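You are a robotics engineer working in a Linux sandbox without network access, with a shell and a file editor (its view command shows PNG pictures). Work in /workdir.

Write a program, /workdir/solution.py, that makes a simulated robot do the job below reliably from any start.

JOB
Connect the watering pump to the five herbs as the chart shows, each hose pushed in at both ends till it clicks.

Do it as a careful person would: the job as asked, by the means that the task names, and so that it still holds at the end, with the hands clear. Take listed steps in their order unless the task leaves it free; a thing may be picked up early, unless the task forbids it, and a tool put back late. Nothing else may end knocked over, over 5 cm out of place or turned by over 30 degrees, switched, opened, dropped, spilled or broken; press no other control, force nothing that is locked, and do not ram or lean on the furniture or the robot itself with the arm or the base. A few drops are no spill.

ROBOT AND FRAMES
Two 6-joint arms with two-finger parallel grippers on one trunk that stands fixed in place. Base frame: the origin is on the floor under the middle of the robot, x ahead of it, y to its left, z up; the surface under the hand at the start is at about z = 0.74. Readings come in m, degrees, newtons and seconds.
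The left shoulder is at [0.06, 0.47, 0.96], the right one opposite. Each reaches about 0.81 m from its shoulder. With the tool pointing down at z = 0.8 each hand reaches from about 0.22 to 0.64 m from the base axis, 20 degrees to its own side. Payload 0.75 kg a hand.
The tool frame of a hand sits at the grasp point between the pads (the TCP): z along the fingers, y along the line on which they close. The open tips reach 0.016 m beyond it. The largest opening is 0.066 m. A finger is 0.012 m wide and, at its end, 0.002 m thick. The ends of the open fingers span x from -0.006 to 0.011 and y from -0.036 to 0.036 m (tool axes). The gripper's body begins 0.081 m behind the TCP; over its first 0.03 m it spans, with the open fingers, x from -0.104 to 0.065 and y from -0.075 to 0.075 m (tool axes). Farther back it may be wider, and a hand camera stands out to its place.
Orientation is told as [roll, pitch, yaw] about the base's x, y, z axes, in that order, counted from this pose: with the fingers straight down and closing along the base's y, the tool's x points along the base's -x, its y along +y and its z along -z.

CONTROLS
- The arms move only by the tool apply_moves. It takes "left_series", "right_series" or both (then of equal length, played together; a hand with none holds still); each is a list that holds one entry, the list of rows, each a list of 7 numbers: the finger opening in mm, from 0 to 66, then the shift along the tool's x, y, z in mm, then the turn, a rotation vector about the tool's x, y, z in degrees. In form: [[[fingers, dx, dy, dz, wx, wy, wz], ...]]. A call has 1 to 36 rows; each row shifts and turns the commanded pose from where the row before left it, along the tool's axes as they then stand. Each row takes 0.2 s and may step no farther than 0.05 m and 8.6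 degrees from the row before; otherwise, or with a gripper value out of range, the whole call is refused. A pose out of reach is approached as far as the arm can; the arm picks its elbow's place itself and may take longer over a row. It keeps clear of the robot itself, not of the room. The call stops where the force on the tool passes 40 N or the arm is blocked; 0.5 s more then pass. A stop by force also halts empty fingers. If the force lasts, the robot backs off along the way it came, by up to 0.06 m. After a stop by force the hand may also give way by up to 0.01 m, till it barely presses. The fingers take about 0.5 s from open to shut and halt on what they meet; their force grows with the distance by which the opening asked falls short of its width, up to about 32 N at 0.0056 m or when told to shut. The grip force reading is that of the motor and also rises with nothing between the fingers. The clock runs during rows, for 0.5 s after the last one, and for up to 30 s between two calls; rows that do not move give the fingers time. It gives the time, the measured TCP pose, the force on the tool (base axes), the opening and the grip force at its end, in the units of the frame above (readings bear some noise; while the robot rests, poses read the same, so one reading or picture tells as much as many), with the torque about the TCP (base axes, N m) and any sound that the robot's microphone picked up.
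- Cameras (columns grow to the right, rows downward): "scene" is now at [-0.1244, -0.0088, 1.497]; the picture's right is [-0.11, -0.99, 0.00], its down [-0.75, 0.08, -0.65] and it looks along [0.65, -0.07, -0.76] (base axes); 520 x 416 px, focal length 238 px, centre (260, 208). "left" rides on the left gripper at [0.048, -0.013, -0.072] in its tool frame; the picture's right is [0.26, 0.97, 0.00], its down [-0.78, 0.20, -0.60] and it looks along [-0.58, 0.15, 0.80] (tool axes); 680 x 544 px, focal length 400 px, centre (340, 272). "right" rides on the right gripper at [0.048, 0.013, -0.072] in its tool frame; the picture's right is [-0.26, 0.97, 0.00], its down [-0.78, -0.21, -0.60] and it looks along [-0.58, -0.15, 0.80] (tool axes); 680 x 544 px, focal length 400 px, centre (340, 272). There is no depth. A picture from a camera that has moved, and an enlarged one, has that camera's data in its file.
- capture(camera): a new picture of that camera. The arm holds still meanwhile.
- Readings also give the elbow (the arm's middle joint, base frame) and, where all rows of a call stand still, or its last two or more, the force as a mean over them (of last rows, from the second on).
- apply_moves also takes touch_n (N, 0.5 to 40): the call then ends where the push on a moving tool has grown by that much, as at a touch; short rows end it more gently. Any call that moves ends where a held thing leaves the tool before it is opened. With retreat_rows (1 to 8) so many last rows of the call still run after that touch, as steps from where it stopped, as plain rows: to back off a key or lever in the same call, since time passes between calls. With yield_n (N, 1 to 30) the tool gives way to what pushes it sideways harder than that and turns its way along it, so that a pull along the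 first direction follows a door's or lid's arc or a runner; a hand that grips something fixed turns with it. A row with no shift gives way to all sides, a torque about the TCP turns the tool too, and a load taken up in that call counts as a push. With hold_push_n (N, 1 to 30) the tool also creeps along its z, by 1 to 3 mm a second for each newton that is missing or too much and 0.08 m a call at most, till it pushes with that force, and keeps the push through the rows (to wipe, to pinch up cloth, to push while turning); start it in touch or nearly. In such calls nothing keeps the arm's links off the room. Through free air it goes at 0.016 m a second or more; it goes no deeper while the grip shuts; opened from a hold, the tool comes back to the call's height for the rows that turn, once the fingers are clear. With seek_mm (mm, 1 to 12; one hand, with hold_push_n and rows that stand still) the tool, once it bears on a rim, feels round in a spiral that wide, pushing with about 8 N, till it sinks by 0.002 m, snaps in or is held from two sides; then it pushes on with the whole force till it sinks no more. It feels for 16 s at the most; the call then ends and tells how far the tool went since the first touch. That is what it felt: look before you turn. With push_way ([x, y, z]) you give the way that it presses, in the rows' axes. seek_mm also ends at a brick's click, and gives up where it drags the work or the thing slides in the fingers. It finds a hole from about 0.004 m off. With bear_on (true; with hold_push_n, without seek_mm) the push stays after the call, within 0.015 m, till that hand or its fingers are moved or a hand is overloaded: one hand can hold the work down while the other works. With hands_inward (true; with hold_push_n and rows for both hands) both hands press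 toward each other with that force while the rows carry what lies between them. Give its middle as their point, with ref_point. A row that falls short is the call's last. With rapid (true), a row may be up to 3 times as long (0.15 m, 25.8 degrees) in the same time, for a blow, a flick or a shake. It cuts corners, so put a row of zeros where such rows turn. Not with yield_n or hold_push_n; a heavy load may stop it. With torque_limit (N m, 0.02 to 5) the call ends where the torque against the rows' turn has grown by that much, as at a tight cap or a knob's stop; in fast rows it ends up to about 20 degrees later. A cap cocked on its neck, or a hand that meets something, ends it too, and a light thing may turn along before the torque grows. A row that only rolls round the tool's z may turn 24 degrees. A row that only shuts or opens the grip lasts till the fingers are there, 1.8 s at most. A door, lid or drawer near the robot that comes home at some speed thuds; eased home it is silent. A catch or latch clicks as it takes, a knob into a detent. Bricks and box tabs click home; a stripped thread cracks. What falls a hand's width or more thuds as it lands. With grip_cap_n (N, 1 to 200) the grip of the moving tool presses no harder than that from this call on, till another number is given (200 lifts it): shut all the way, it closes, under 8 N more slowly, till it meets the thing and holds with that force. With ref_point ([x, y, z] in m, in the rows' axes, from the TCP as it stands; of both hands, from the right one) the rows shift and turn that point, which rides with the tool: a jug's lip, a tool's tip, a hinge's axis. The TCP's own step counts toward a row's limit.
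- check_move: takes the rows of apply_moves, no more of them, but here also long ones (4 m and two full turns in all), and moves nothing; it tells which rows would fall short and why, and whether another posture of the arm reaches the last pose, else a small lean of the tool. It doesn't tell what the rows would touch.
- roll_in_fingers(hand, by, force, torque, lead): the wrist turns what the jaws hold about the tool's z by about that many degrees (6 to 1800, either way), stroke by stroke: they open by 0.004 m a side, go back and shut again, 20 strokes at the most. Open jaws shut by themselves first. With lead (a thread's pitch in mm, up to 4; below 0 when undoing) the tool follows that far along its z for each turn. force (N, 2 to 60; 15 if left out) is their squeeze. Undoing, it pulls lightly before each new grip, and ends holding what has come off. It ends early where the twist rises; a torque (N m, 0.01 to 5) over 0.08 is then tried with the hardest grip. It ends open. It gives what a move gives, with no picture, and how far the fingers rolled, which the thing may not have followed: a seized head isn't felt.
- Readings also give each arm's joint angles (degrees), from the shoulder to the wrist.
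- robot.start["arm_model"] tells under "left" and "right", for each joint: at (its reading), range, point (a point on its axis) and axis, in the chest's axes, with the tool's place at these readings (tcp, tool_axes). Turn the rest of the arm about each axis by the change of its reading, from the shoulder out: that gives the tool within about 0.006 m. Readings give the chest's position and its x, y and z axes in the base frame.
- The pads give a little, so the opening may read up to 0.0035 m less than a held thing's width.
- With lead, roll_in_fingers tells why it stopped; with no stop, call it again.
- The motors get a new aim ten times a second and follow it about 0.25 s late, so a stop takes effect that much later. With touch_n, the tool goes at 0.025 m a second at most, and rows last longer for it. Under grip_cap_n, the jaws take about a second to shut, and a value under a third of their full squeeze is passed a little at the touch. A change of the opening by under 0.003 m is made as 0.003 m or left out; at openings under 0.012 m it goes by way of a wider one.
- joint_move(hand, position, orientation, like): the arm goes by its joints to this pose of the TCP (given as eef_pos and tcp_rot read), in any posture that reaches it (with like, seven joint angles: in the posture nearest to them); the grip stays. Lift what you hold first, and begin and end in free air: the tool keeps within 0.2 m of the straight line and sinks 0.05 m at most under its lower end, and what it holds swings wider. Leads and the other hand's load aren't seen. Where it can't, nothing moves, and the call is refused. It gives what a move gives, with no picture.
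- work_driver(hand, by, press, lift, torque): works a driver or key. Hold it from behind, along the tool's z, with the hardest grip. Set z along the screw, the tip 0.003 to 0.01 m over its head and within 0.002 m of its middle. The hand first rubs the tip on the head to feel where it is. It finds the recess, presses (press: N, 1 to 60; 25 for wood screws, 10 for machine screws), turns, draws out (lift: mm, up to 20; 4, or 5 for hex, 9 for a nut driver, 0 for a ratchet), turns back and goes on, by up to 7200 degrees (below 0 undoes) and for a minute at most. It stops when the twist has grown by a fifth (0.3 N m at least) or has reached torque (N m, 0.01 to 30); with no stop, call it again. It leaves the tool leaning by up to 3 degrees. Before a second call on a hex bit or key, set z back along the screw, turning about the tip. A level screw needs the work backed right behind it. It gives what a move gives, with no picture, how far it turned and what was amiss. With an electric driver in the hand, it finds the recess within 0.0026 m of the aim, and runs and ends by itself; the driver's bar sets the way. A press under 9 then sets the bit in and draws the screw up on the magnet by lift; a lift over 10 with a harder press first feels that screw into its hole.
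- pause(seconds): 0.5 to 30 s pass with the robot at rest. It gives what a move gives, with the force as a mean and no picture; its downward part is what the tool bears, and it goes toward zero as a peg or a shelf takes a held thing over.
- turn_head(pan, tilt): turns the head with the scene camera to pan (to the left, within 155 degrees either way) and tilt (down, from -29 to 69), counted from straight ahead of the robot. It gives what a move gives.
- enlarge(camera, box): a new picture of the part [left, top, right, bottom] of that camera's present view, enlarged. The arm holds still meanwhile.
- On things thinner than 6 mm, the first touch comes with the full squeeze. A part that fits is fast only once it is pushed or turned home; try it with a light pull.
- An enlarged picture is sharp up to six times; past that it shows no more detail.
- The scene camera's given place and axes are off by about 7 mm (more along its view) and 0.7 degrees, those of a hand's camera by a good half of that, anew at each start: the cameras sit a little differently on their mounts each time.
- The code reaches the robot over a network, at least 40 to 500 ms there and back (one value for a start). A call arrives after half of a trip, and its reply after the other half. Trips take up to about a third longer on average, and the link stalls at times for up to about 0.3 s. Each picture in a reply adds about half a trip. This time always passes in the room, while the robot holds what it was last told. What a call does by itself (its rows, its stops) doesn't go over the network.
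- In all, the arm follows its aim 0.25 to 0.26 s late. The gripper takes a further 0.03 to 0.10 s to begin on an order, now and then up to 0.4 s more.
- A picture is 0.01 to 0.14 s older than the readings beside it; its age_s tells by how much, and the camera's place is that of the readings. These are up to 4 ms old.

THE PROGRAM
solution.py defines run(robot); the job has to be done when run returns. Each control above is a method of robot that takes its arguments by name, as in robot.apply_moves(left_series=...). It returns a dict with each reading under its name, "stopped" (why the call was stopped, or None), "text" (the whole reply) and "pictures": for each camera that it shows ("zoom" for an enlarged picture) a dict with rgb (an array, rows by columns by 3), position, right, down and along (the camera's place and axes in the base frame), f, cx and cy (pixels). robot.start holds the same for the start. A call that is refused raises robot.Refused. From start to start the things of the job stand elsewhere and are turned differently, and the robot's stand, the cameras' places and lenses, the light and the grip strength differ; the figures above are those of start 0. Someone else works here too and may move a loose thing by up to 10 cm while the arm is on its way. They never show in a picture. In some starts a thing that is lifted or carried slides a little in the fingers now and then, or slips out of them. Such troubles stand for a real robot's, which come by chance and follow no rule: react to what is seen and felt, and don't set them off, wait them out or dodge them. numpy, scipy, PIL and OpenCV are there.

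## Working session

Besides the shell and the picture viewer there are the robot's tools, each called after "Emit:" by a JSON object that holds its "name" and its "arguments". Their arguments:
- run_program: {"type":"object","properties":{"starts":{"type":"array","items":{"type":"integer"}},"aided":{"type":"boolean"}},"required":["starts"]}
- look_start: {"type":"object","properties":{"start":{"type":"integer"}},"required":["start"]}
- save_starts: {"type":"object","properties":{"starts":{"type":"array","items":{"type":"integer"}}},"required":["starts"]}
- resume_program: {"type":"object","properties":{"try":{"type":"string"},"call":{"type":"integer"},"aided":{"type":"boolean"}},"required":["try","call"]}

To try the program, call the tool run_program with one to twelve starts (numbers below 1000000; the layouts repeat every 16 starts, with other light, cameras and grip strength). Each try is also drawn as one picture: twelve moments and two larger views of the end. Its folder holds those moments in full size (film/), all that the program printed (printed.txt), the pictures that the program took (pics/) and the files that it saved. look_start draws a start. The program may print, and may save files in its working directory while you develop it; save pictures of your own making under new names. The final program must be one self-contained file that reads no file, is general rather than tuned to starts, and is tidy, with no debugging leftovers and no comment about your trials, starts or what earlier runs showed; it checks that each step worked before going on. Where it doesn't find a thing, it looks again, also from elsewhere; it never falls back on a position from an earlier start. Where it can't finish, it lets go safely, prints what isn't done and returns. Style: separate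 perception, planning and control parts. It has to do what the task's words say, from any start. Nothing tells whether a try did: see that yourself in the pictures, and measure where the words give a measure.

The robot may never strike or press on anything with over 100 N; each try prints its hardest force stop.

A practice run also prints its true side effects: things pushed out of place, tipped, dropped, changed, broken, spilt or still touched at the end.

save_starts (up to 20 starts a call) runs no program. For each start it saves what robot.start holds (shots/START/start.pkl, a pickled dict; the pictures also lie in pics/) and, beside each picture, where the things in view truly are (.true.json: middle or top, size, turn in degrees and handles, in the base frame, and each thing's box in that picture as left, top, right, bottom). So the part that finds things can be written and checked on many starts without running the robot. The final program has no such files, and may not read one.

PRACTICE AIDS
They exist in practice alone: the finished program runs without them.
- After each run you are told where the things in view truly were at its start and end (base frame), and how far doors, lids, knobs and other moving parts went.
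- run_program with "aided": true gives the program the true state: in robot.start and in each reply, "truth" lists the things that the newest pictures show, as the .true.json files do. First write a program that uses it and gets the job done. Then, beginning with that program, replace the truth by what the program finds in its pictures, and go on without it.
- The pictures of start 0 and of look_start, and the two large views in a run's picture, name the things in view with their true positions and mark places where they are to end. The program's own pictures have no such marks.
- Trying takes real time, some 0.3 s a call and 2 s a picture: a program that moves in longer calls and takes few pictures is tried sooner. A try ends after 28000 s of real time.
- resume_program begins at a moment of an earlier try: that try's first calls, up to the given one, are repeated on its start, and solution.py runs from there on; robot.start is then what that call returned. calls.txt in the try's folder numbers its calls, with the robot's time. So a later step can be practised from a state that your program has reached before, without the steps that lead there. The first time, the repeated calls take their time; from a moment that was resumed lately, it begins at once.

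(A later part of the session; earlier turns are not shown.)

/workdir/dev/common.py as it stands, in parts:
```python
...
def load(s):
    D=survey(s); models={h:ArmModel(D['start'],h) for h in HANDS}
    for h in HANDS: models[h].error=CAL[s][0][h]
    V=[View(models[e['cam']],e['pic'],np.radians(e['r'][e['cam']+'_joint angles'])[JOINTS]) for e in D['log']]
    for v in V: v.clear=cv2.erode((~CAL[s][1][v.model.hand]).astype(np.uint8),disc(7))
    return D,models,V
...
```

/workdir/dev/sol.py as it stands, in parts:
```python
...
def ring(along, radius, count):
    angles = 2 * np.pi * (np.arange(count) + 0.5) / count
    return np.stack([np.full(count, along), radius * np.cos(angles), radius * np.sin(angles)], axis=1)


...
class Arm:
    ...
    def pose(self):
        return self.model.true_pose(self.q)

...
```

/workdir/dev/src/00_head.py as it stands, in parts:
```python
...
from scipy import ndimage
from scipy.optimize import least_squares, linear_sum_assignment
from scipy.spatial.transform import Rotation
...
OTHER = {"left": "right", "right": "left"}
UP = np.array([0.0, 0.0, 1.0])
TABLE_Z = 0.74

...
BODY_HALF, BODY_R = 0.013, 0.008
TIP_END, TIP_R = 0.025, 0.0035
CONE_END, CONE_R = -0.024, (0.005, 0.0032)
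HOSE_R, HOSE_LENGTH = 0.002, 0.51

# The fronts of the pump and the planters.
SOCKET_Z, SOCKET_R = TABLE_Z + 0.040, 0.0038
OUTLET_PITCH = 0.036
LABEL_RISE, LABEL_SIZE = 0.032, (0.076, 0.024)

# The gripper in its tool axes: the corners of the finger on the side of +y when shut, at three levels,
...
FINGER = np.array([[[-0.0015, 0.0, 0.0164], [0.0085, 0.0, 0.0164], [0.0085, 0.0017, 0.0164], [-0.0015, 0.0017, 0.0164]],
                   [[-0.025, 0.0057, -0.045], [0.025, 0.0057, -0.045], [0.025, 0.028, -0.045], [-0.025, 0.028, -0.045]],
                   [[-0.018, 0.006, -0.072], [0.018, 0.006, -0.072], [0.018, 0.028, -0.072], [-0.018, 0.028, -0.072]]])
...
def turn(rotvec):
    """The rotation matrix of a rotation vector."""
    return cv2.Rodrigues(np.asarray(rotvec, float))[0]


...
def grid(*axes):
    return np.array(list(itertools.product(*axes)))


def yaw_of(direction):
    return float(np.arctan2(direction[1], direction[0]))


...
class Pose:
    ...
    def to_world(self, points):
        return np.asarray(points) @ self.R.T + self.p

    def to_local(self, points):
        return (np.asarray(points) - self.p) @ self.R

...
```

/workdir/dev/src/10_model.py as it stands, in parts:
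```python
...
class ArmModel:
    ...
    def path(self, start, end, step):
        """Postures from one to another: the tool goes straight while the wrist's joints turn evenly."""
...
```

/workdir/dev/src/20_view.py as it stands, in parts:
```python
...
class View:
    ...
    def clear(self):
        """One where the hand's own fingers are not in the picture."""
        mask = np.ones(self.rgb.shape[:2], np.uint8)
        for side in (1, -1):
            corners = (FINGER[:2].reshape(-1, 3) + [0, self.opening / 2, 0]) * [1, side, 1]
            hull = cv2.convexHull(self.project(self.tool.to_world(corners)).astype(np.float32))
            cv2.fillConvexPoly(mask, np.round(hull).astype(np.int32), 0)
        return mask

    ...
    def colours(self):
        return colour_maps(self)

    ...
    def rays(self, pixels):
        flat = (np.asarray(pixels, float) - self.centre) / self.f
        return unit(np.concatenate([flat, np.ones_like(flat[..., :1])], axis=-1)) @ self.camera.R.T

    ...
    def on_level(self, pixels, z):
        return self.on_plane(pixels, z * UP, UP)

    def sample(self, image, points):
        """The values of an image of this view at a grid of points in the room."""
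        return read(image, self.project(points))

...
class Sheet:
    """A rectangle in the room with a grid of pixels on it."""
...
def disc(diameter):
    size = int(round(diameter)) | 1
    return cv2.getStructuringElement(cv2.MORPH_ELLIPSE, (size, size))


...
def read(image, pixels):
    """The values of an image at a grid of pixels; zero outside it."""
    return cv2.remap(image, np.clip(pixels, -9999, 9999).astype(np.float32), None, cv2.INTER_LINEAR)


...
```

```bash
cd /workdir/dev; cat src/40_sockets.py src/50_plugs.py src/70_control.py; cat build.py mkexp.py explib.py common.py data.py
```

```text
# ================================================== perception: sockets

def dark_spots(view):
    """The pixels of the round dark spots that would be of a socket's size at a socket's height."""
    level = np.log(cv2.GaussianBlur(view.rgb[..., 0].astype(np.float32), (0, 0), 0.8) + 8.0)
    depth = cv2.morphologyEx(level, cv2.MORPH_BLACKHAT, disc(31))
    parts, count = ndimage.label(depth > 0.45)
    spots = []
    for index, box in enumerate(ndimage.find_objects(parts), 1):
        part = parts[box] == index
        core = ndimage.binary_fill_holes(part & (depth[box] > 0.55 * depth[box][part].max()))
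        pixels = np.argwhere(core)[:, ::-1] + [box[1].start, box[0].start]
        if len(pixels) < 10 or not view.clear[box].all():
            continue
        middle, radii = pixels.mean(axis=0), 2 * np.sqrt(np.linalg.eigvalsh(np.cov(pixels.T)) + 0.05)
        if view.rays(middle)[2] > -0.15:
            continue
        radius = radii[1] / view.f * view.camera.to_local(view.on_level(middle, SOCKET_Z))[2]
        if len(pixels) > 0.9 * np.pi * radii.prod() and radii[0] > 0.3 * radii[1] and 0.7 < radius / SOCKET_R < 1.45:
            spots.append(middle)
    return np.reshape(spots, (-1, 2))


def meeting_point(origins, rays):
    """The point nearest to all the rays, and its distance from each."""
    across = np.eye(3) - rays[:, :, None] * rays[:, None, :]
    point = np.linalg.lstsq(across.sum(axis=0), np.einsum("nij,nj->i", across, origins), rcond=None)[0]
    return point, np.linalg.norm(np.einsum("nij,nj->ni", across, point - origins), axis=1)


# ==================================================== perception: plugs

HOSE_COLOURS = ("red", "blue", "yellow", "green", "black")
# The shares of red and green in the colours that are about.
TINTS = {"red": (0.64, 0.19), "blue": (0.21, 0.29), "yellow": (0.50, 0.405), "green": (0.22, 0.53),
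         "grey": (0.36, 0.335), "wood": (0.45, 0.34)}


def tint_shares(rgb):
    """For each tint, how surely each pixel has it."""
    light = rgb.astype(np.float32) + 3.0
    red, green = np.moveaxis(light[..., :2] / light.sum(axis=-1, keepdims=True), -1, 0)
    far = np.array([(red - r) ** 2 + 2.5 * (green - g) ** 2 for r, g in TINTS.values()])
    near = np.exp((far.min(axis=0) - far) / 0.003)
    return dict(zip(TINTS, near / near.sum(axis=0)))


def colour_maps(view):
    """For each hose colour and for white, how surely each pixel of a view has it."""
    rgb = cv2.GaussianBlur(view.rgb, (0, 0), 0.6)
    shares = tint_shares(rgb)
    level = rgb.max(axis=-1).astype(np.float32)
    bright = level / np.percentile(level[view.clear > 0], 65)
    lit = np.clip((level - 12) / 16, 0, 1)
    maps = {colour: shares[colour] * lit for colour in HOSE_COLOURS if colour in shares}
    brown = np.clip((0.62 - (rgb[..., 2] + np.float32(3)) / (level + 3)) / 0.2, 0, 1)
    maps["black"] = np.clip((0.6 - bright) / 0.25, 0, 1) * (1 - sum(maps.values())) * (1 - 0.6 * brown)
    maps["white"] = np.clip((bright - 0.4) / 0.2, 0, 1) * shares["grey"]
    return maps


def ring(along, radius, count):
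    angles = 2 * np.pi * (np.arange(count) + 0.5) / count
    return np.stack([np.full(count, along), radius * np.cos(angles), radius * np.sin(angles)], axis=1)


# A plug in its own axes: x toward the tip, two of the body's eight flats facing along y.
CORNER_R = BODY_R / np.cos(np.pi / 8)
BODY = np.vstack([ring(BODY_HALF, CORNER_R, 8), ring(-BODY_HALF, CORNER_R, 8)])
CONE = np.vstack([ring(-BODY_HALF, CONE_R[0], 12), ring(CONE_END, CONE_R[1], 12)])
TIP = np.vstack([ring(BODY_HALF, TIP_R, 12), ring(TIP_END - 0.002, TIP_R, 12), ring(TIP_END, 0.6 * TIP_R, 12)])


def lying(place, yaw):
    """The pose of a level plug."""
    return Pose(np.array(place, float), turn(yaw * UP))


class Outline:
    """Points on the outline of a plug in a view, with the outward direction in the picture at each."""

    def __init__(self, view, pose, spacing=0.0015):
        scale = view.f / view.camera.to_local(pose.p)[2]
        from_behind = pose.to_local(view.camera.p)[0] < BODY_HALF
        hulls = []
        for part in (BODY, CONE, TIP):
            pixels = view.project(pose.to_world(part))
            order = cv2.convexHull(pixels.astype(np.float32), clockwise=False, returnPoints=False).ravel()
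            side = np.roll(pixels[order], -1, axis=0) - pixels[order]
            hulls.append((part[order], pixels[order], side, unit(side[:, ::-1] * [1, -1])))
        hidden_by = ([1] if from_behind else [1, 2], [0], [0])
        points, normals, on_tip = [], [], []
        for index, (corners, pixels, side, outward) in enumerate(hulls):
            ends = np.r_[0, np.cumsum(np.linalg.norm(side, axis=1))]
            stops = np.arange(0.5 * spacing * scale, ends[-1], spacing * scale)
            edge = np.searchsorted(ends, stops) - 1
            share = ((stops - ends[edge]) / np.diff(ends)[edge])[:, None]
            found = corners[edge] + share * (np.roll(corners, -1, axis=0) - corners)[edge]
            shown = found[:, 0] > CONE_END + 1e-5
            at = pixels[edge] + share * side[edge]
            for other in hidden_by[index]:
                shown &= np.einsum("nek,ek->ne", at[:, None] - hulls[other][1], hulls[other][3]).max(axis=1) > 0
            points.append(found[shown])
            normals.append(outward[edge][shown])
            on_tip.append(np.full(shown.sum(), index == 2))
        self.points, self.normals, self.on_tip = map(np.concatenate, (points, normals, on_tip))
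        self.scale = scale

    def contrast(self, view, colour, pose, shifts, reach):
        """For each shift of the pose, how much more of the plug's colours lies just inside than just outside."""
        pixels = view.project(pose.to_world(self.points) + shifts[:, None])
        step = self.normals * max(reach * self.scale, 1.5)
        gain = np.zeros(pixels.shape[:2], np.float32)
        for name, chosen in ((colour, ~self.on_tip), ("white", self.on_tip)):
            if chosen.any():
                image, at = view.colours[name], pixels[:, chosen]
                gain[:, chosen] = read(image, at - step[chosen]) - read(image, at + step[chosen])
        free = read(view.clear, pixels - step) * read(view.clear, pixels + step)
        return (gain * free).mean(axis=1)


@dataclass
class Plug:
    colour: str
    pose: Pose
    quality: float

    @property
    def axis(self):
        return self.pose.R[:, 0]


def fit_lying_plug(view, colour, place):
    """The plug of this colour that lies about at this place."""
    def tried(pose, turns_deg, step, count, reach):
        shifts = grid(range(-count, count + 1), range(-count, count + 1), [0]) * step
        found = []
        for angle in np.radians(turns_deg):
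            turned = Pose(pose.p, turn(angle * UP) @ pose.R)
            scores = Outline(view, turned).contrast(view, colour, turned, shifts, reach)
            found.append(Plug(colour, turned.shifted(shifts[scores.argmax()]), float(scores.max())))
        return sorted(found, key=lambda plug: -plug.quality)

    rough = tried(lying(place, 0.0), np.arange(24) * 15.0, 0.002, 4, 0.0022)
    if rough[0].quality < 0.3:
        return rough[0]
    reverse = next(plug for plug in rough if plug.axis @ rough[0].axis < 0)
    better = max((tried(plug.pose, np.arange(-3, 4) * 4.0, 0.001, 3, 0.0013)[0] for plug in (rough[0], reverse)),
                 key=lambda plug: plug.quality)
    return tried(better.pose, np.arange(-2, 3) * 1.5, 0.0004, 2, 0.001)[0]


def find_plugs(view, floor, colours=HOSE_COLOURS):
    """The plugs that a view shows lying where `floor` (a test for places) allows them."""
    sheet = table_sheet(TABLE_Z + BODY_R, 0.002)
    steep = unit(view.camera.p - sheet.points)[..., 2] > 0.4
    allowed = floor(sheet.points) & steep
    core, plugs = disc(5) / np.float32(disc(5).sum()), []
    for colour in colours:
        flat = view.sample(view.colours[colour] * view.clear, sheet.points)
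        strength = cv2.filter2D(flat, -1, core) - cv2.blur(flat, (19, 19))
        strength = cv2.GaussianBlur(strength, (0, 0), 1.5) * allowed
        peaks = np.argwhere((strength == cv2.dilate(strength, disc(13))) & (strength > 0.38))
        for peak in sorted(peaks, key=lambda at: -strength[tuple(at)])[:4]:
            plug = fit_lying_plug(view, colour, sheet.at(peak[::-1]))
            if plug.quality > 0.48:
                plugs.append(plug)
    return plugs


def fit_held_plug(view, colour, expected):
    """The plug between the fingers, with its pose in the tool's axes; it can slide along the pads and pivot."""
    best = Plug(colour, expected, -1.0)
    for turns_deg, step, count, reach in ((np.arange(-8, 9) * 4.0, 0.001, 11, 0.0013),
                                          (np.arange(-4, 5) * 1.0, 0.0003, 6, 0.0006)):
        shifts = grid(range(-count, count + 1), [0], range(-count, count + 1)) * step
        found = []
        for angle in np.radians(turns_deg):
            held = Pose(best.pose.p, turn([0, angle, 0]) @ best.pose.R)
            pose = view.tool @ held
            scores = Outline(view, pose, 0.001).contrast(view, colour, pose, shifts @ view.tool.R.T, reach)
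            found.append(Plug(colour, held.shifted(shifts[scores.argmax()]), float(scores.max())))
        best = max(found, key=lambda plug: plug.quality)
    return best


# ================================================================ control

def pose_of(reading, hand):
    return Pose(np.array(reading[hand + "_eef_pos"], float), tool_rotation(*reading[hand + "_tcp_rot"]))


class Arm:
    """Brings one hand to true poses, in spite of its soft and sticky joints."""
    SLACK_STEP = np.radians([0.1, 0.3, 0.2, 0.05, 0.05, 0.05])

    def __init__(self, robot, model):
        self.robot, self.model, self.hand = robot, model, model.hand
        self.command = pose_of(robot.start, self.hand)
        self.opening = 0.066
        self.bias = np.zeros(3)
        self.slack, self.taken_up, self.leaning = 2 * self.SLACK_STEP, np.zeros(6), np.zeros(6)
        self.note(robot.start)

    def note(self, reading):
        self.reading = reading
        self.angles = np.radians(reading[self.hand + "_joint angles"])[JOINTS]
        self.q = self.model.solve_read(pose_of(reading, self.hand).shifted(self.bias), self.angles, damping=1e-4)
        self.width = reading[self.hand + "_grip_width"]
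        self.force = np.array(reading[self.hand + "_wrist_force"], float)

    @property
    def pose(self):
        return self.model.true_pose(self.q)

    def play(self, commands, rest=0, **options):
        """Send the command through these poses (as the motors read them)."""
        rows = []
        for command in commands:
            shift, turned = self.command.to_local(command.p), rotvec(self.command.R.T @ command.R)
            rows.append([1000 * self.opening, *(1000 * shift).tolist(), *np.degrees(turned).tolist()])
            self.command = command
        rows += [[1000 * self.opening] + [0.0] * 6] * rest
        for first in range(0, len(rows), 36):
            self.note(self.robot.apply_moves(**{self.hand + "_series": [rows[first:first + 36]]}, **options))
            if self.reading["stopped"]:
                self.command = pose_of(self.reading, self.hand)
                break
        return self.reading["stopped"]

    def as_read(self, goal):
        return self.model.read_pose(self.model.solve_true(goal, self.q))

    def move(self, goal, step=0.03, **options):
        path = self.command.steps_to(self.as_read(goal), step, np.radians(8))
        last = self.model.solve_read(path[-1], self.q) - self.model.solve_read(([self.command] + path)[-2], self.q)
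        self.leaning, self.taken_up = np.sign(last), np.zeros(6)
        return self.play(path, **options)

    def settle(self, goal, within=0.0007, rounds=8, log=None):
        """Work each joint through its slack till the tool stands at the goal."""
        wanted = self.model.solve_true(goal, self.q)
        aim = self.model.solve_read(self.command, self.q)
        lever = np.linalg.norm(self.model.jacobian(wanted)[:3], axis=0) + 0.02
        for _ in range(rounds):
            if np.linalg.norm(goal.p - self.pose.p) < within:
                break
            miss, before, lag = wanted - self.q, self.q, aim - self.q
            way = np.sign(miss) * (np.abs(miss) * lever > 0.35 * within)
            turning = way * self.leaning <= 0
            aim = aim + np.abs(way) * miss + way * turning * np.maximum(self.slack - self.taken_up, self.SLACK_STEP)
            self.play(self.command.steps_to(self.model.read_pose(aim), 0.006, np.radians(2)), rest=1)
            moved = way * (self.q - before) * lever > 0.00025
            spent = self.taken_up + way * (aim - self.q - lag)
            self.slack = np.where(turning & moved, np.clip(0.85 * spent, 0, 6 * self.SLACK_STEP), self.slack)
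            self.taken_up = np.where(moved, 0, np.where(turning & (way != 0), spent, self.taken_up))
            self.leaning = np.where(moved, way, self.leaning)
            if log: log(np.degrees(wanted - self.q), np.degrees(aim - self.q), (goal.p - self.pose.p) * 1000, np.degrees(self.slack))

    def grip(self, opening, rest=4, **options):
        self.opening = opening
        self.play([], rest=rest, **options)

    def look(self):
        view = View(self.model, self.robot.capture(camera=self.hand)["pictures"][self.hand], self.q)
        self.bias = self.model.read_pose(view.q).p - pose_of(self.reading, self.hand).p
        self.q = view.q
        return view
import glob,sys
src=''.join(open(f).read() for f in sorted(glob.glob('/workdir/dev/src/*.py')))
open('/workdir/dev/sol.py','w').write(src)
if len(sys.argv)>1:
    extra=open(sys.argv[1]).read() if sys.argv[1]!='final' else ''
    open('/workdir/solution.py','w').write(src+extra)
# usage: mkexp.py exp.py start  -> solution.py = src + known calibration + experiment
import sys,pickle,glob,numpy as np
c=pickle.load(open('/workdir/dev/cal1.pkl','rb'))
src=''.join(open(f).read() for f in sorted(glob.glob('/workdir/dev/src/*.py')))
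open('/workdir/dev/sol.py','w').write(src)
s=int(sys.argv[2])
pre='\n\nimport pickle\nnp.set_printoptions(precision=2,suppress=True,linewidth=200)\nERR='+repr({h:c[s][0][h].tolist() for h in ('left','right')})+'\n'
open('/workdir/solution.py','w').write(src+pre+open('/workdir/dev/explib.py').read()+open(sys.argv[1]).read())
def arms_of(robot):
    A={}
    for h in HANDS:
        m=ArmModel(robot.start,h); m.error=np.array(ERR[h]); A[h]=Arm(robot,m)
    return A
def rpy(R): return Rotation.from_matrix(R@DOWNWARD).as_euler('xyz',degrees=True)
def show(a,tag=''):
    r=a.reading; h=a.hand
    extra=[l for l in r['text'].split('\n') if not l.startswith(('left','right','chest','head','time'))]
    print(tag,'t',r['time'],'p',a.pose.p*1000,rpy(a.pose.R).round(1),'lag',((a.command.p-a.model.read_pose(a.q).p)*1000).round(1),'F',a.force,'w',a.width,r['stopped'],extra or '')
def plugs(a,name):
    c=a.robot.capture(camera=a.hand)
    for t in c['truth']:
        if t['name'].startswith(name): print('   ',t['name'],t['centre'],t.get('yaw'),t.get('tilt'),t.get('corners',[''])[:2],{k:v for k,v in t.items() if k not in('name','centre','yaw','tilt','corners','size','foot_top_z','top_z','box')})
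    return c
def hold_pose(centre,yaw,tilt,grasp=np.array([0.0035,0,0.008])):
    R=tool_rotation(0,-tilt,yaw); return Pose(np.array(centre)-R@grasp,R)
def tplug(a,name,near):
    c=a.robot.capture(camera=a.hand)
    L=[t for t in c['truth'] if t['name']==name+' plug']
    t=min(L,key=lambda t:np.linalg.norm(np.array(t['centre'])-near)); return np.array(t['centre']),t
def to_basil(robot):
    A=arms_of(robot); a=A['left']; b=A['right']
    b.move(Pose(np.array([0.3,-0.42,1.02]),tool_rotation(0,0,0)))
    e=np.array([-0.001,0.0045,0])
    c=np.array([0.392,0.248,0.748])+e; g=hold_pose(c-[0,0.003,0],92,25)
    a.opening=0.04
    a.move(g.shifted(UP*0.1)); a.look()
    a.move(g.shifted(UP*0.025),step=0.015); a.settle(g.shifted(UP*0.02),within=0.001)
    a.settle(g.shifted(UP*0.003),within=0.001); show(a,'down')
    a.grip(0.0)
    a.move(g.shifted(UP*0.08),step=0.015)
    s=np.array([0.4785,0.1997,SOCKET_Z])
    pre=hold_pose(s-[0.045,0,0],1,25)
    a.move(pre.shifted([-0.03,0,0.04]))
    b.move(Pose(np.array([0.42,0.05,0.83]),tool_rotation(0,-35,90)),step=0.03)
    a.move(pre,step=0.01); a.settle(pre); show(a,'pre'); p,t=tplug(a,'black',s); print(p*1000,(p+e-a.pose.p)*1000)
    off=p+e-a.pose.p; off[1]=0
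    return a,b,s,Pose(s-off,pre.R)
def look_pose(a,target,eye,roll=0.0):
    """tool pose whose camera sits at eye and looks at target, picture upside down as usual"""
    z=unit(np.array(target,float)-eye); x=unit(np.cross(UP,z)); y=np.cross(z,x); Rc=np.stack([x,y,z],1)@turn([0,0,roll]); M=a.model.true_mount()
    R=Rc@M.R.T; return Pose(np.array(eye)-R@M.p,R)
import sys,time; sys.path.insert(0,'/workdir/dev')
from sol import *; from data import *
np.set_printoptions(precision=2,suppress=True,linewidth=200)
CAL=pickle.load(open('/workdir/dev/cal1.pkl','rb'))
def load(s):
    D=survey(s); models={h:ArmModel(D['start'],h) for h in HANDS}
    for h in HANDS: models[h].error=CAL[s][0][h]
    V=[View(models[e['cam']],e['pic'],np.radians(e['r'][e['cam']+'_joint angles'])[JOINTS]) for e in D['log']]
    for v in V: v.clear=cv2.erode((~CAL[s][1][v.model.hand]).astype(np.uint8),disc(7))
    return D,models,V
def save(im,name='m.png'): cv2.imwrite('/workdir/dev/'+name,im[...,::-1] if im.ndim==3 else im)
import glob,pickle,numpy as np
def survey(s):
    d=[x for x in glob.glob(f'/workdir/runs/00[678]_start{s}')][0]
    D=pickle.load(open(d+'/log.pkl','rb')); D['start']=pickle.load(open(f'/workdir/shots/{s}/start.pkl','rb')); return D
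def truth_plugs(D):
    out={}
    for e in D['log']:
        for t in e['truth'] or []:
            if 'plug' in t['name']: out[(t['name'].split()[0],tuple(t['centre']))]=t
    return out
```

View /workdir/start0/pics/000_scene.png

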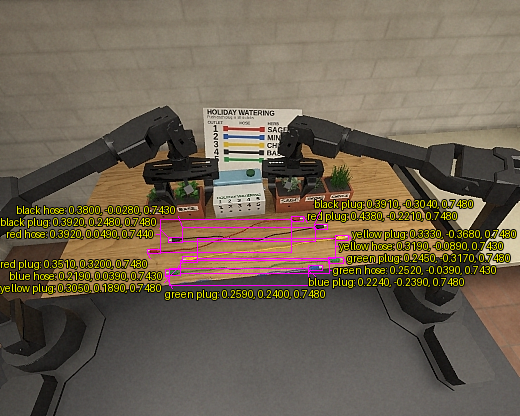

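```bash
cd /workdir; ls runs runs/015_start0 runs/015_start0/pics runs/006_start0 | head -80; cat dev/t_calib.py dev/t2.py dev/t5.py dev/t6.py dev/e1.py dev/sheet.py
```

```text
runs:
002_start1
003_start0
004_start0
005_start0
006_start13
006_start15
006_start2
007_start0
007_start1
007_start10
007_start11
007_start12
007_start3
007_start4
007_start5
007_start6
007_start7
007_start8
007_start9
008_start14
009_start0
010_start0
011_start0
012_start0
013_start0
014_start0
015_start0

runs/015_start0:
calls.txt
film
film.png
out.txt
pics
printed.txt
solution.py

runs/015_start0/pics:
000_left.json
000_left.png
000_right.json
000_right.png
000_scene.json
000_scene.png
005_left.json
005_left.png
009_left.json
009_left.png
012_left.json
012_left.png
016_left.json
016_left.png
019_left.json
019_left.png
023_left.json
023_left.png
027_left.json
027_left.png
030_left.json
030_left.png
034_left.json
034_left.png
038_left.json
038_left.png
041_left.json
041_left.png
045_left.json
045_left.png
049_left.json
049_left.png
052_left.json
052_left.png
056_left.json
056_left.png
060_left.json
060_left.png
063_left.json
063_left.png
067_left.json
import sys,time; sys.path.insert(0,'/workdir/dev')
from sol import *; from data import *
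import sol
np.set_printoptions(precision=2,suppress=True,linewidth=200)
def views_of(D,models):
    return [View(models[e['cam']],e['pic'],np.radians(e['r'][e['cam']+'_joint angles'])[JOINTS]) for e in D['log']]
def calib(s):
    D=survey(s); models={h:ArmModel(D['start'],h) for h in HANDS}; V=views_of(D,models); C=Calibration(models); sil={}
    for h in HANDS:
        vs=[v for v in V if v.model.hand==h]; sil[h]=finger_silhouette(vs)
        for v in vs: v.clear=cv2.erode((~sil[h]).astype(np.uint8),disc(7))
        C.fingers[h]=(vs[0],signed_distance(sil[h]))
    t=time.time()
    for v in V: C.add_grain(v,0.06)
    t1=time.time(); m=C.solve()
    cnt=[sum(len(p[1]) for p in C.pairs if v in (p[0],p[2])) for v in V]
    print(s,'miss %.2f'%(m*1000),'t %.1f %.1f'%(t1-t,time.time()-t1),len(C.pairs),'cross',sum(p[0].model is not p[2].model for p in C.pairs),'fing',np.abs(C.finger_misses()).round(1).max(), np.abs(C.finger_misses()).mean().round(2),*[models[h].error[17:]*1000 for h in HANDS],*[np.degrees(models[h].error[14:17]) for h in HANDS])
    return D,models,V,C,sil
if __name__=='__main__':
    out={}
    for s in range(16):
        D,models,V,C,sil=calib(s); out[s]=({h:models[h].error for h in HANDS},sil)
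        if s==0:
            for h in HANDS: e=models[h].error; print(np.degrees(e[:8]),e[8:14]*1000,np.degrees(e[14:17]),models[h].mount.p*1000)
    pickle.dump(out,open('/workdir/dev/cal1.pkl','wb'))
from common import *
from scipy.cluster.hierarchy import fclusterdata
ims=[]
for s in range(16):
    D,models,V=load(s); P=[];O=[];Rr=[]
    for v in V:
        px=dark_spots(v)
        if len(px): P+=list(v.on_level(px,SOCKET_Z)); Rr+=list(v.rays(px)); O+=[v.camera.p]*len(px)
    P=np.array(P);O=np.array(O);Rr=np.array(Rr); k=(P[:,0]<0.7)&(abs(P[:,1])<.7); P,O,Rr=P[k],O[k],Rr[k]
    lab=fclusterdata(P,0.005,'distance',method='single'); out=[]
    for l in set(lab):
        m=lab==l
        if m.sum()>=2: p,d=meeting_point(O[m],Rr[m]); out.append((P[m].mean(0)[1],m.sum(),P[m].mean(0)*1000,p*1000,d.max()*1000))
    print(s,len(P),len(out),[o[1] for o in sorted(out,key=lambda o:-o[0])], np.median([o[3][2] for o in out]).round(1))
    if s==0:
        for o in sorted(out,key=lambda o:-o[0]): print(*o[1:])
    im=np.full((170,470,3),255,np.uint8)
    for p in P: cv2.circle(im,(int(235-p[1]*380),int((0.7-p[0])*380)),1,(200,0,0),-1)
    cv2.putText(im,str(s),(3,15),0,.5,(0,0,0)); ims.append(cv2.copyMakeBorder(im,1,1,1,1,0))
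save(np.vstack([np.hstack(ims[i:i+4]) for i in range(0,16,4)]))
from common import *
FX={}
good=[];bad=[]
for s in map(int,sys.argv[1:] or range(16)):
    D,models,V=load(s); T=truth_plugs(D); t0=time.time()
    fx=0.525 if s in(1,5,14) else 0.47
    P=[(v,p) for v in V for p in find_plugs(v,lambda p:(p[...,0]>0.18)&(p[...,0]<fx))]
    hit={k:[] for k in T}
    for v,p in P:
        k=min((k for k in T if k[0]==p.colour),key=lambda k:np.linalg.norm(np.array(k[1])-p.pose.p))
        if np.linalg.norm(np.array(k[1])-p.pose.p)<0.015: hit[k].append(p); good.append((s,v,p))
        else: bad.append((s,v,p))
    sp=[np.linalg.norm(np.std([p.pose.p for p in h if p.quality>.5],axis=0))*1000 for h in hit.values() if sum(p.quality>.5 for p in h)>1]
    print(s,'t %.1f'%(time.time()-t0),' '.join('%s%d:%.2f'%(k[0][:3],len(h),max([p.quality for p in h]+[0])) for k,h in hit.items()),'| bad',[(p.colour,round(p.quality,2)) for ss,v,p in bad if ss==s],'spread %.1f'%max(sp))
def tile(s,v,p):
    u=v.project(p.pose.p); r=400*0.04/v.camera.to_local(p.pose.p)[2]; k=60/r
    im=cv2.warpAffine(v.rgb,np.float32([[k,0,60-k*u[0]],[0,k,60-k*u[1]]]),(120,120))
    o=Outline(v,p.pose)
    for a in (v.project(p.pose.to_world(o.points))-u)*k+60: im[int(round(np.clip(a[1],0,119))),int(round(np.clip(a[0],0,119)))]=(0,255,255)
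    cv2.putText(im,'%d %s %.2f'%(s,p.colour[:3],p.quality),(2,12),0,.4,(255,255,255)); return im
L=sorted(bad,key=lambda x:-x[2].quality)[:12]+sorted(good,key=lambda x:x[2].quality)[:60:2]+good[::len(good)//18]
L=[tile(*x) for x in L[:60]]; L+=[L[0]*0]*(60-len(L))
save(np.vstack([np.hstack(L[i:i+12]) for i in range(0,60,12)]))
from common import *
from scipy.cluster.hierarchy import fclusterdata
OUT={}
for s in range(16):
    D,models,V=load(s); P=[];O=[];Rr=[]
    for v in V:
        px=dark_spots(v)
        if len(px): P+=list(v.on_level(px,SOCKET_Z)); Rr+=list(v.rays(px)); O+=[v.camera.p]*len(px)
    P=np.array(P);O=np.array(O);Rr=np.array(Rr); k=(P[:,0]<0.7)&(abs(P[:,1])<.7); P,O,Rr=P[k],O[k],Rr[k]
    lab=fclusterdata(P,0.003,'distance',method='single'); C=np.array([P[lab==l].mean(0) for l in set(lab) if (lab==l).sum()>=2])
    x0=np.median(C[:,0]); C=C[abs(C[:,0]-x0)<0.012]; C=C[np.argsort(-C[:,1])]; f=np.polyfit(C[:,1],C[:,0],1)
    fx=0.525 if s in(1,5,14) else 0.47
    PL=sorted([p for v in V for p in find_plugs(v,lambda p:(p[...,0]>0.18)&(p[...,0]<fx))],key=lambda p:-p.quality); keep=[]
    for p in PL:
        if not any(k.colour==p.colour and np.linalg.norm(k.pose.p-p.pose.p)<0.03 for k in keep): keep.append(p)
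    keep.sort(key=lambda p:(HOSE_COLOURS.index(p.colour),-p.pose.p[1]))
    OUT[s]=(C,[(p.colour,p.pose.p,yaw_of(p.axis)) for p in keep])
    print(s,len(C),'x %.3f yaw %.1f y3 %.3f'%(f[1],-np.degrees(f[0]),C[4,1]),'res %.1f'%(np.abs(np.polyval(f,C[:,1])-C[:,0]).max()*1000),' '.join('%s(%d,%d,%d)'%(p.colour[:3],*(p.pose.p[:2]*1000),np.degrees(yaw_of(p.axis))) for p in keep))
pickle.dump(OUT,open('layouts.pkl','wb'))
def run(robot):
    A=arms_of(robot); a=A['left']; b=A['right']; out=open('out.txt','w')
    b.move(Pose(np.array([0.3,-0.42,1.02]),tool_rotation(0,0,0)))
    a.opening=0.02
    g=hold_pose([0.40,0.2,0.79],0,27); a.move(g.shifted([-0.04,0,0.03])); a.move(g,step=0.01)
    m=a.model; q0=a.q.copy(); aim=m.solve_read(a.command,a.q); aim0=aim.copy()
    def rd(): return m.solve_read(pose_of(a.reading,'left'),a.angles)
    def rep(tag):
        q1=rd(); v=View(m,robot.capture(camera='left')['pictures']['left'],a.q); a.note(robot.pause(seconds=1.0)); q2=rd()
        print(tag,'aim',np.degrees(aim-aim0),'read',np.degrees(q1-q0),'pic-read',np.degrees(v.q-q1),'later-read',np.degrees(q2-q1),file=out)
    rep('0')
    for j,steps in ((4,[.15]*4+[-.15]*5),(1,[.15]*2+[-.4]*3+[-.15]*4)):
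        for d in steps:
            aim[j]+=np.radians(d); a.play([m.read_pose(aim)],rest=1); rep(j)
    for i in range(6):
        a.play([a.command.shifted([0.003,0,0])],rest=1); aim=m.solve_read(a.command,a.q); print('lag',np.degrees(aim-rd()),(a.command.p-m.read_pose(rd()).p)*1000,file=out)
    # plants: sweep the shut fingers through the leaves
    a.opening=0.0
    a.move(Pose(np.array([0.43,0.2,0.88]),tool_rotation(0,-40,0))); show(a,'before')
    a.move(Pose(np.array([0.55,0.2,0.885]),tool_rotation(0,-40,0)),step=0.005,touch_n=6); show(a,'in leaves'); a.look()
    a.move(Pose(np.array([0.43,0.2,0.88]),tool_rotation(0,-40,0)))
import sys, cv2, numpy as np, glob, os
def sheet(files, cols=3, scale=1.0, out='/workdir/dev/m.png', flip=True):
    ims=[]
    for f in files:
        im=cv2.imread(f)
        if flip and ('left' in f or 'right' in f): im=im[::-1,::-1].copy()
        im=cv2.resize(im,(int(680*scale),int(544*scale)),interpolation=cv2.INTER_AREA)
        cv2.putText(im,os.path.basename(f)[:-4],(5,20),0,0.6,(0,255,255),2)
        ims.append(im)
    while len(ims)%cols: ims.append(np.zeros_like(ims[0]))
    cv2.imwrite(out,np.vstack([np.hstack(ims[i:i+cols]) for i in range(0,len(ims),cols)]))
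if __name__=='__main__':
    cols=int(sys.argv[1]); sc=float(sys.argv[2])
    sheet(sys.argv[3:],cols,sc)ls: cannot access 'runs/006_start0': No such file or directory
```

```bash
cd /workdir; ls runs/007_start0/pics | grep png | tr '\n' ' '; python dev/sheet.py 4 0.55 $(ls runs/007_start0/pics/*_left.png | tail -8); python - <<'E'
import sys; sys.path.insert(0,'/workdir/dev')
import pickle,numpy as np
L=pickle.load(open('/workdir/dev/layouts.pkl','rb'))
for s,(C,P) in L.items():
    print(s,'x %.3f y3 %.3f'%(C[:,0].mean(),C[4,1]),' '.join('%s(%d,%d,%d)'%(c[:3],*(p[:2]*1000),np.degrees(y)) for c,p,y in P))
E
```

```text
000_left.png 000_right.png 000_scene.png 003_left.png 006_left.png 008_left.png 011_left.png 013_left.png 016_left.png 018_left.png 020_left.png 024_right.png 027_right.png 029_right.png 032_right.png 034_right.png 037_right.png 039_right.png 042_right.png 0 x 0.481 y3 0.005 red(348,321,84) red(442,-215,-91) blu(212,318,92) blu(227,-236,-88) yel(304,189,94) yel(338,-363,-87) gre(257,240,90) gre(250,-312,-92) bla(390,250,92) bla(396,-299,-84)
1 x 0.532 y3 0.048 red(396,241,91) red(400,-313,-90) blu(396,113,42) blu(252,-398,-94) yel(420,350,83) yel(354,-200,-96) gre(263,346,95) gre(308,-207,-84) bla(456,259,90) bla(464,-296,-88)
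2 x 0.479 y3 0.050 red(336,357,83) red(427,-168,-100) blu(203,322,92) blu(215,-231,-94) yel(317,191,88) yel(296,-361,-94) gre(246,234,90) gre(230,-318,-94) bla(392,289,86) bla(333,-260,-96)
3 x 0.480 y3 -0.002 red(343,184,90) red(345,-370,-88) blu(211,200,91) blu(218,-354,-90) yel(233,312,97) yel(307,-237,-84) gre(290,314,106) gre(249,-218,-113) bla(453,255,88) bla(427,-299,-92)
4 x 0.479 y3 0.096 red(438,221,91) red(449,-333,-90) blu(223,205,91) blu(234,-350,-90) yel(438,444,68) yel(314,-94,-105) gre(222,373,94) gre(250,-181,-87) bla(362,403,88) bla(419,-146,-86)
5 x 0.534 y3 0.047 red(419,189,84) red(364,-363,-95) blu(272,237,91) blu(287,-316,-88) yel(290,341,82) yel(371,-190,-95) gre(338,354,90) gre(323,-198,-91) bla(500,266,77) bla(388,-276,-102)
6 x 0.481 y3 0.101 red(436,370,83) red(346,-170,-113) blu(268,234,99) blu(293,-317,-90) yel(274,460,95) yel(353,-85,-90) gre(380,420,80) gre(267,-120,-95) bla(401,301,84) bla(405,-247,-95)
7 x 0.485 y3 -0.096 red(290,213,97) red(392,-331,-81) blu(213,70,93) blu(222,-484,-90) yel(235,153,98) yel(343,-387,-73) gre(354,173,83) gre(244,-368,-95) bla(429,129,81) bla(360,-420,-96)
8 x 0.475 y3 0.047 red(432,255,81) red(351,-291,-98) blu(218,144,101) blu(322,-399,-80) yel(432,343,77) yel(314,-197,-102) gre(381,291,77) gre(256,-248,-103) bla(461,150,83) bla(392,-399,-96)
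9 x 0.475 y3 0.005 red(373,330,99) red(339,-215,-88) blu(215,153,96) blu(269,-399,-84) yel(438,118,94) yel(364,-420,-95) gre(354,261,81) gre(273,-286,-100) bla(313,326,103) bla(442,-210,-83)
10 x 0.478 y3 0.004 red(336,364,99) red(455,-169,-88) blu(274,162,109) blu(312,-385,-92) yel(458,119,84) yel(362,-422,-96) gre(249,231,91) gre(260,-321,-90) bla(306,293,99) bla(396,-252,-73)
11 x 0.475 y3 0.051 red(427,211,81) red(339,-334,-99) blu(317,378,91) blu(325,-176,-88) yel(353,202,69) yel(285,-346,-94) gre(251,315,92) gre(276,-238,-87) bla(364,376,91) bla(379,-176,-79)
12 x 0.477 y3 0.001 red(446,255,91) red(450,-298,-90) blu(234,107,92) blu(251,-446,-88) yel(213,326,101) yel(311,-219,-79) gre(424,112,101) gre(316,-411,-95) bla(316,292,97) bla(411,-252,-80)
13 x 0.479 y3 -0.106 red(284,247,98) red(368,-300,-81) blu(198,86,90) blu(201,-467,-90) yel(225,34,126) yel(284,-495,-94) gre(393,189,73) gre(266,-332,-79) bla(430,109,84) bla(375,-441,-95)
14 x 0.526 y3 0.053 red(469,350,84) red(384,-196,-98) blu(333,181,83) blu(272,-369,-97) yel(426,353,81) yel(480,-190,-88) gre(491,263,90) gre(395,-275,-88) bla(371,284,95) bla(446,-262,-86)
15 x 0.475 y3 -0.002 red(450,303,87) red(448,-251,-84) blu(331,324,79) blu(218,-218,-105) yel(318,201,94) yel(432,-331,-87) gre(193,212,95) gre(240,-340,-87) bla(412,175,87) bla(371,-377,-95)
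```

View /workdir/dev/m.png

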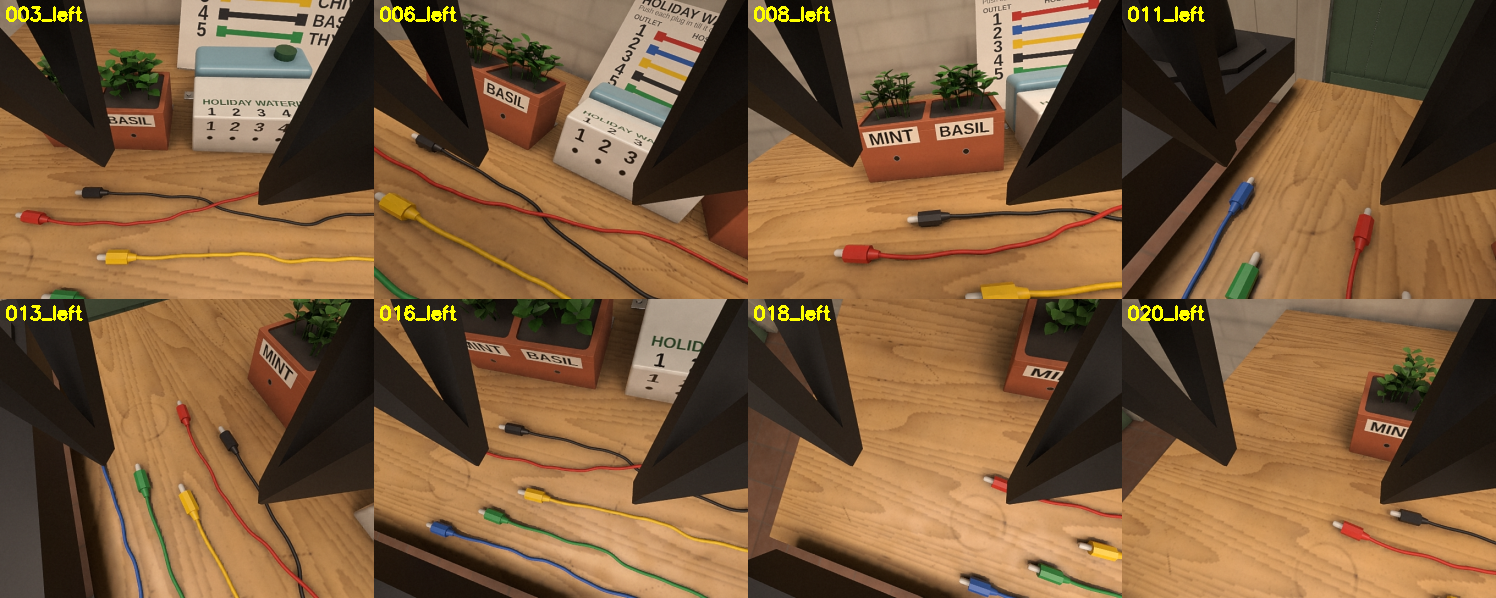

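```bash
cd /workdir/dev; python - <<'E'
import re
p='src/20_view.py'; s=open(p).read()
s=s.replace('''        for side in (1, -1):
            corners = (FINGER[:2].reshape(-1, 3) + [0, self.opening / 2, 0]) * [1, side, 1]
''','''        for side, levels in itertools.product((1, -1), (FINGER[:2], FINGER[1:])):
            corners = (levels.reshape(-1, 3) + [0, self.opening / 2, 0]) * [1, side, 1]
''')
open(p,'w').write(s)
p='src/00_head.py'; s=open(p).read()
s=s.replace('''from scipy.optimize import''','''from scipy.cluster.hierarchy import fclusterdata
from scipy.optimize import''')
s=s.replace('''UP = np.array([0.0, 0.0, 1.0])
''','''AHEAD, LEFT, UP = np.eye(3)
''')
s=s.replace('''HOSE_R, HOSE_LENGTH = 0.002, 0.51
''','''HOSE_LENGTH = 0.51
SEATED_DEPTH = TIP_END - BODY_HALF
''')
s=s.replace('''OUTLET_PITCH = 0.036
''','''OUTLET_PITCH = 0.036
FRONT_TOP, LEAVES_TOP = TABLE_Z + 0.090, TABLE_Z + 0.200
''')
open(p,'w').write(s)
E
cat > src/40_sockets.py <<'E'


# ================================================== perception: sockets

@dataclass(eq=False)
class Socket:
    """A hole in a front; its pose is that of the middle of its mouth, with x pointing inward."""
    pose: Pose
    name: str = ""

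    def plug_pose(self, depth, roll=0.0):
        """Where a plug stands with its tip this deep in the hole."""
        return self.pose @ Pose((depth - TIP_END) * AHEAD, turn(roll * AHEAD))

    def patch(self, rise, size, pixel):
        """A part of the front, with its middle this far over the hole."""
        corner = self.pose.to_world([0, size[0] / 2, rise + size[1] / 2])
        return Sheet(corner, -self.pose.R[:, 1], -UP, size, pixel)


def dark_spots(view):
    """The pixels of the round dark spots that would be of a socket's size at a socket's height."""
    level = np.log(cv2.GaussianBlur(view.rgb[..., 0].astype(np.float32), (0, 0), 0.8) + 8.0)
    depth = cv2.morphologyEx(level, cv2.MORPH_BLACKHAT, disc(31))
    parts, _ = ndimage.label(depth > 0.45)
    spots = []
    for index, box in enumerate(ndimage.find_objects(parts), 1):
        part = parts[box] == index
        core = ndimage.binary_fill_holes(part & (depth[box] > 0.55 * depth[box][part].max()))
        pixels = np.argwhere(core)[:, ::-1] + [box[1].start, box[0].start]
        if len(pixels) < 10 or not view.clear[box].all():
            continue
        middle, radii = pixels.mean(axis=0), 2 * np.sqrt(np.linalg.eigvalsh(np.cov(pixels.T)) + 0.05)
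        if view.rays(middle)[2] > -0.15:
            continue
        radius = radii[1] / view.f * view.camera.to_local(view.on_level(middle, SOCKET_Z))[2]
        if len(pixels) > 0.9 * np.pi * radii.prod() and radii[0] > 0.3 * radii[1] and 0.7 < radius / SOCKET_R < 1.45:
            spots.append(middle)
    return np.reshape(spots, (-1, 2))


def groups_of(places, gap):
    """The places in groups, within each of which no gap is wider than this."""
    if len(places) < 2:
        return [places] * len(places)
    labels = fclusterdata(places, gap, "distance", method="single")
    return [places[labels == label] for label in np.unique(labels)]


def row_of_sockets(places):
    """Sockets at these places of one front, from left to right."""
    along = np.linalg.svd(places - places.mean(axis=0))[2][0]
    inward = np.cross(along * np.sign(along[1]), UP)
    return [Socket(Pose(place, turn(yaw_of(inward) * UP))) for place in sorted(places, key=lambda p: -p[1])]


def outlet_row(holes):
    """Those five of the holes that stand in a row at the pitch of the pump's outlets, or None."""
    for first, last in itertools.combinations(holes, 2):
        if abs(np.linalg.norm(last - first) - 4 * OUTLET_PITCH) < 0.005:
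            far = np.linalg.norm(np.linspace(first, last, 5)[:, None] - holes, axis=-1)
            if far.min(axis=1).max() < 0.003:
                return holes[far.argmin(axis=1)]
    return None


def has_label(socket, views):
    """Whether the views show a white label over this hole, and none round the hole itself."""
    shares = []
    for view in views:
        areas = [socket.patch(rise, (0.05, 0.016), 0.002).points for rise in (LABEL_RISE, 0.0)]
        if all(view.sample(view.clear, area).all() for area in areas):
            label, front = (view.sample(view.colours["white"], area).mean() for area in areas)
            shares.append(label - front)
    return bool(shares) and max(shares) > 0.2


def find_sockets(views):
    """The pump's outlets and the herbs' sockets that at least two views agree on."""
    sights = np.vstack([view.on_level(dark_spots(view), SOCKET_Z) for view in views])
    holes = np.array([np.median(group, axis=0) for group in groups_of(sights, 0.004) if len(group) >= 2])
    row = outlet_row(holes)
    if row is None:
        return [], []
    outlets = row_of_sockets(row)
    others = [hole for hole in holes if np.linalg.norm(hole - row, axis=1).min() > 0.06]
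    labelled = np.array([hole for hole in others if has_label(Socket(Pose(hole, outlets[0].pose.R)), views)])
    herbs = []
    for group in groups_of(labelled, 0.11):
        herbs += row_of_sockets(group) if len(group) > 1 else [Socket(Pose(group[0], outlets[0].pose.R))]
    return outlets, sorted(herbs, key=lambda socket: -socket.pose.p[1])


def sight_socket(view, pose, free):
    """Where a close view shows the hole that is expected at a pose, in the plane of its front; None if it doesn't.

    `free` is one where nothing in the hand is in the way.
    """
    level = np.log(cv2.GaussianBlur(view.rgb[..., 0].astype(np.float32), (0, 0), 0.7) + 8.0)
    inner, outer = (ring(0.0, SOCKET_R + margin, 32) for margin in (-0.0006, 0.0006))
    middle = np.zeros(3)
    for step, count in ((0.0005, 16), (0.0001, 7)):
        shifts = middle + step * grid([0], range(-count, count + 1), range(-count, count + 1))
        inside, outside = (pose.to_world(shifts[:, None] + points) for points in (inner, outer))
        shown = view.sample(free, inside) * view.sample(free, outside)
        rise = np.tanh(view.sample(level, outside) - view.sample(level, inside))
        scores = (rise * shown).sum(axis=1) / np.maximum(shown.sum(axis=1), 24)
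        middle = shifts[scores > scores.max() - 0.01].mean(axis=0) if step < 0.0005 else shifts[scores.argmax()]
    return pose.to_world(middle) if scores.max() > 0.3 else None
E
python build.py; cat > t11.py <<'E'
from common import *
for s in range(16):
    D,models,V=load(s); t=time.time()
    o,h=find_sockets(V)
    print(s,len(o),len(h),'%.1f'%(time.time()-t),[round(np.degrees(yaw_of(k.pose.R[:,0])),1) for k in o[:1]+h],np.array([k.pose.p[1]-o[2].pose.p[1] for k in h])*1000)
E
python t11.py
```

```text
0 5 5 0.9 [np.float64(0.6), np.float64(0.7), np.float64(0.7), np.float64(0.7), np.float64(0.7), np.float64(0.7)] [ 295.21  195.04 -194.96 -295.08 -395.1 ]
1 5 5 0.8 [np.float64(0.1), np.float64(0.1), np.float64(0.1), np.float64(0.0), np.float64(0.0), np.float64(0.0)] [ 295.49  195.32 -195.28 -295.79 -395.71]
2 5 5 0.8 [np.float64(0.1), np.float64(0.2), np.float64(0.2), np.float64(0.1), np.float64(0.1), np.float64(0.1)] [ 295.21  195.07 -195.03 -295.06 -395.06]
3 5 5 0.7 [np.float64(-0.3), np.float64(-0.2), np.float64(-0.2), np.float64(-0.3), np.float64(-0.3), np.float64(-0.3)] [ 295.2   194.95 -195.21 -295.38 -395.48]
4 5 5 0.8 [np.float64(-0.5), np.float64(-0.6), np.float64(-0.6), np.float64(-0.3), np.float64(-0.3), np.float64(-0.3)] [ 295.42  195.17 -194.96 -295.4  -395.71]
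5 5 5 0.8 [np.float64(-0.4), np.float64(-0.5), np.float64(-0.5), np.float64(-0.2), np.float64(-0.2), np.float64(-0.2)] [ 295.66  195.15 -195.04 -295.46 -395.73]
6 5 5 0.7 [np.float64(0.2), np.float64(0.1), np.float64(0.1), np.float64(0.1), np.float64(0.1), np.float64(0.1)] [ 295.15  195.07 -194.73 -294.67 -394.63]
7 5 5 0.7 [np.float64(0.7), np.float64(0.7), np.float64(0.7), np.float64(0.7), np.float64(0.7), np.float64(0.7)] [ 295.37  195.28 -195.54 -295.44 -395.77]
8 5 5 0.7 [np.float64(-0.5), np.float64(-0.6), np.float64(-0.6), np.float64(-0.4), np.float64(-0.4), np.float64(-0.4)] [ 295.17  194.88 -194.76 -294.7  -394.56]
9 5 5 0.8 [np.float64(0.8), np.float64(0.8), np.float64(0.8), np.float64(0.9), np.float64(0.9), np.float64(0.9)] [ 295.27  195.1  -194.86 -294.85 -394.74]
10 5 6 0.8 [np.float64(0.5), np.float64(0.5), np.float64(0.5), np.float64(0.5), np.float64(0.5), np.float64(0.5), np.float64(0.5)] [ 295.35  195.1   -46.98 -195.04 -294.84 -394.89]
11 5 5 0.8 [np.float64(-0.1), np.float64(-0.2), np.float64(-0.2), np.float64(-0.1), np.float64(-0.1), np.float64(-0.1)] [ 295.08  194.98 -195.28 -295.34 -395.55]
12 5 5 0.8 [np.float64(0.2), np.float64(0.1), np.float64(0.1), np.float64(-0.0), np.float64(-0.0), np.float64(-0.0)] [ 294.51  194.49 -195.37 -295.44 -395.18]
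13 5 5 0.8 [np.float64(-0.7), np.float64(-0.7), np.float64(-0.7), np.float64(-0.8), np.float64(-0.8), np.float64(-0.8)] [ 294.75  194.77 -195.01 -294.56 -394.52]
14 5 5 0.8 [np.float64(0.4), np.float64(-0.1), np.float64(-0.1), np.float64(0.3), np.float64(0.3), np.float64(0.3)] [ 295.48  195.49 -195.14 -295.07 -395.06]
15 5 5 0.8 [np.float64(0.1), np.float64(0.2), np.float64(0.2), np.float64(-0.0), np.float64(-0.0), np.float64(-0.0)] [ 295.06  195.28 -195.44 -295.67 -395.79]
```

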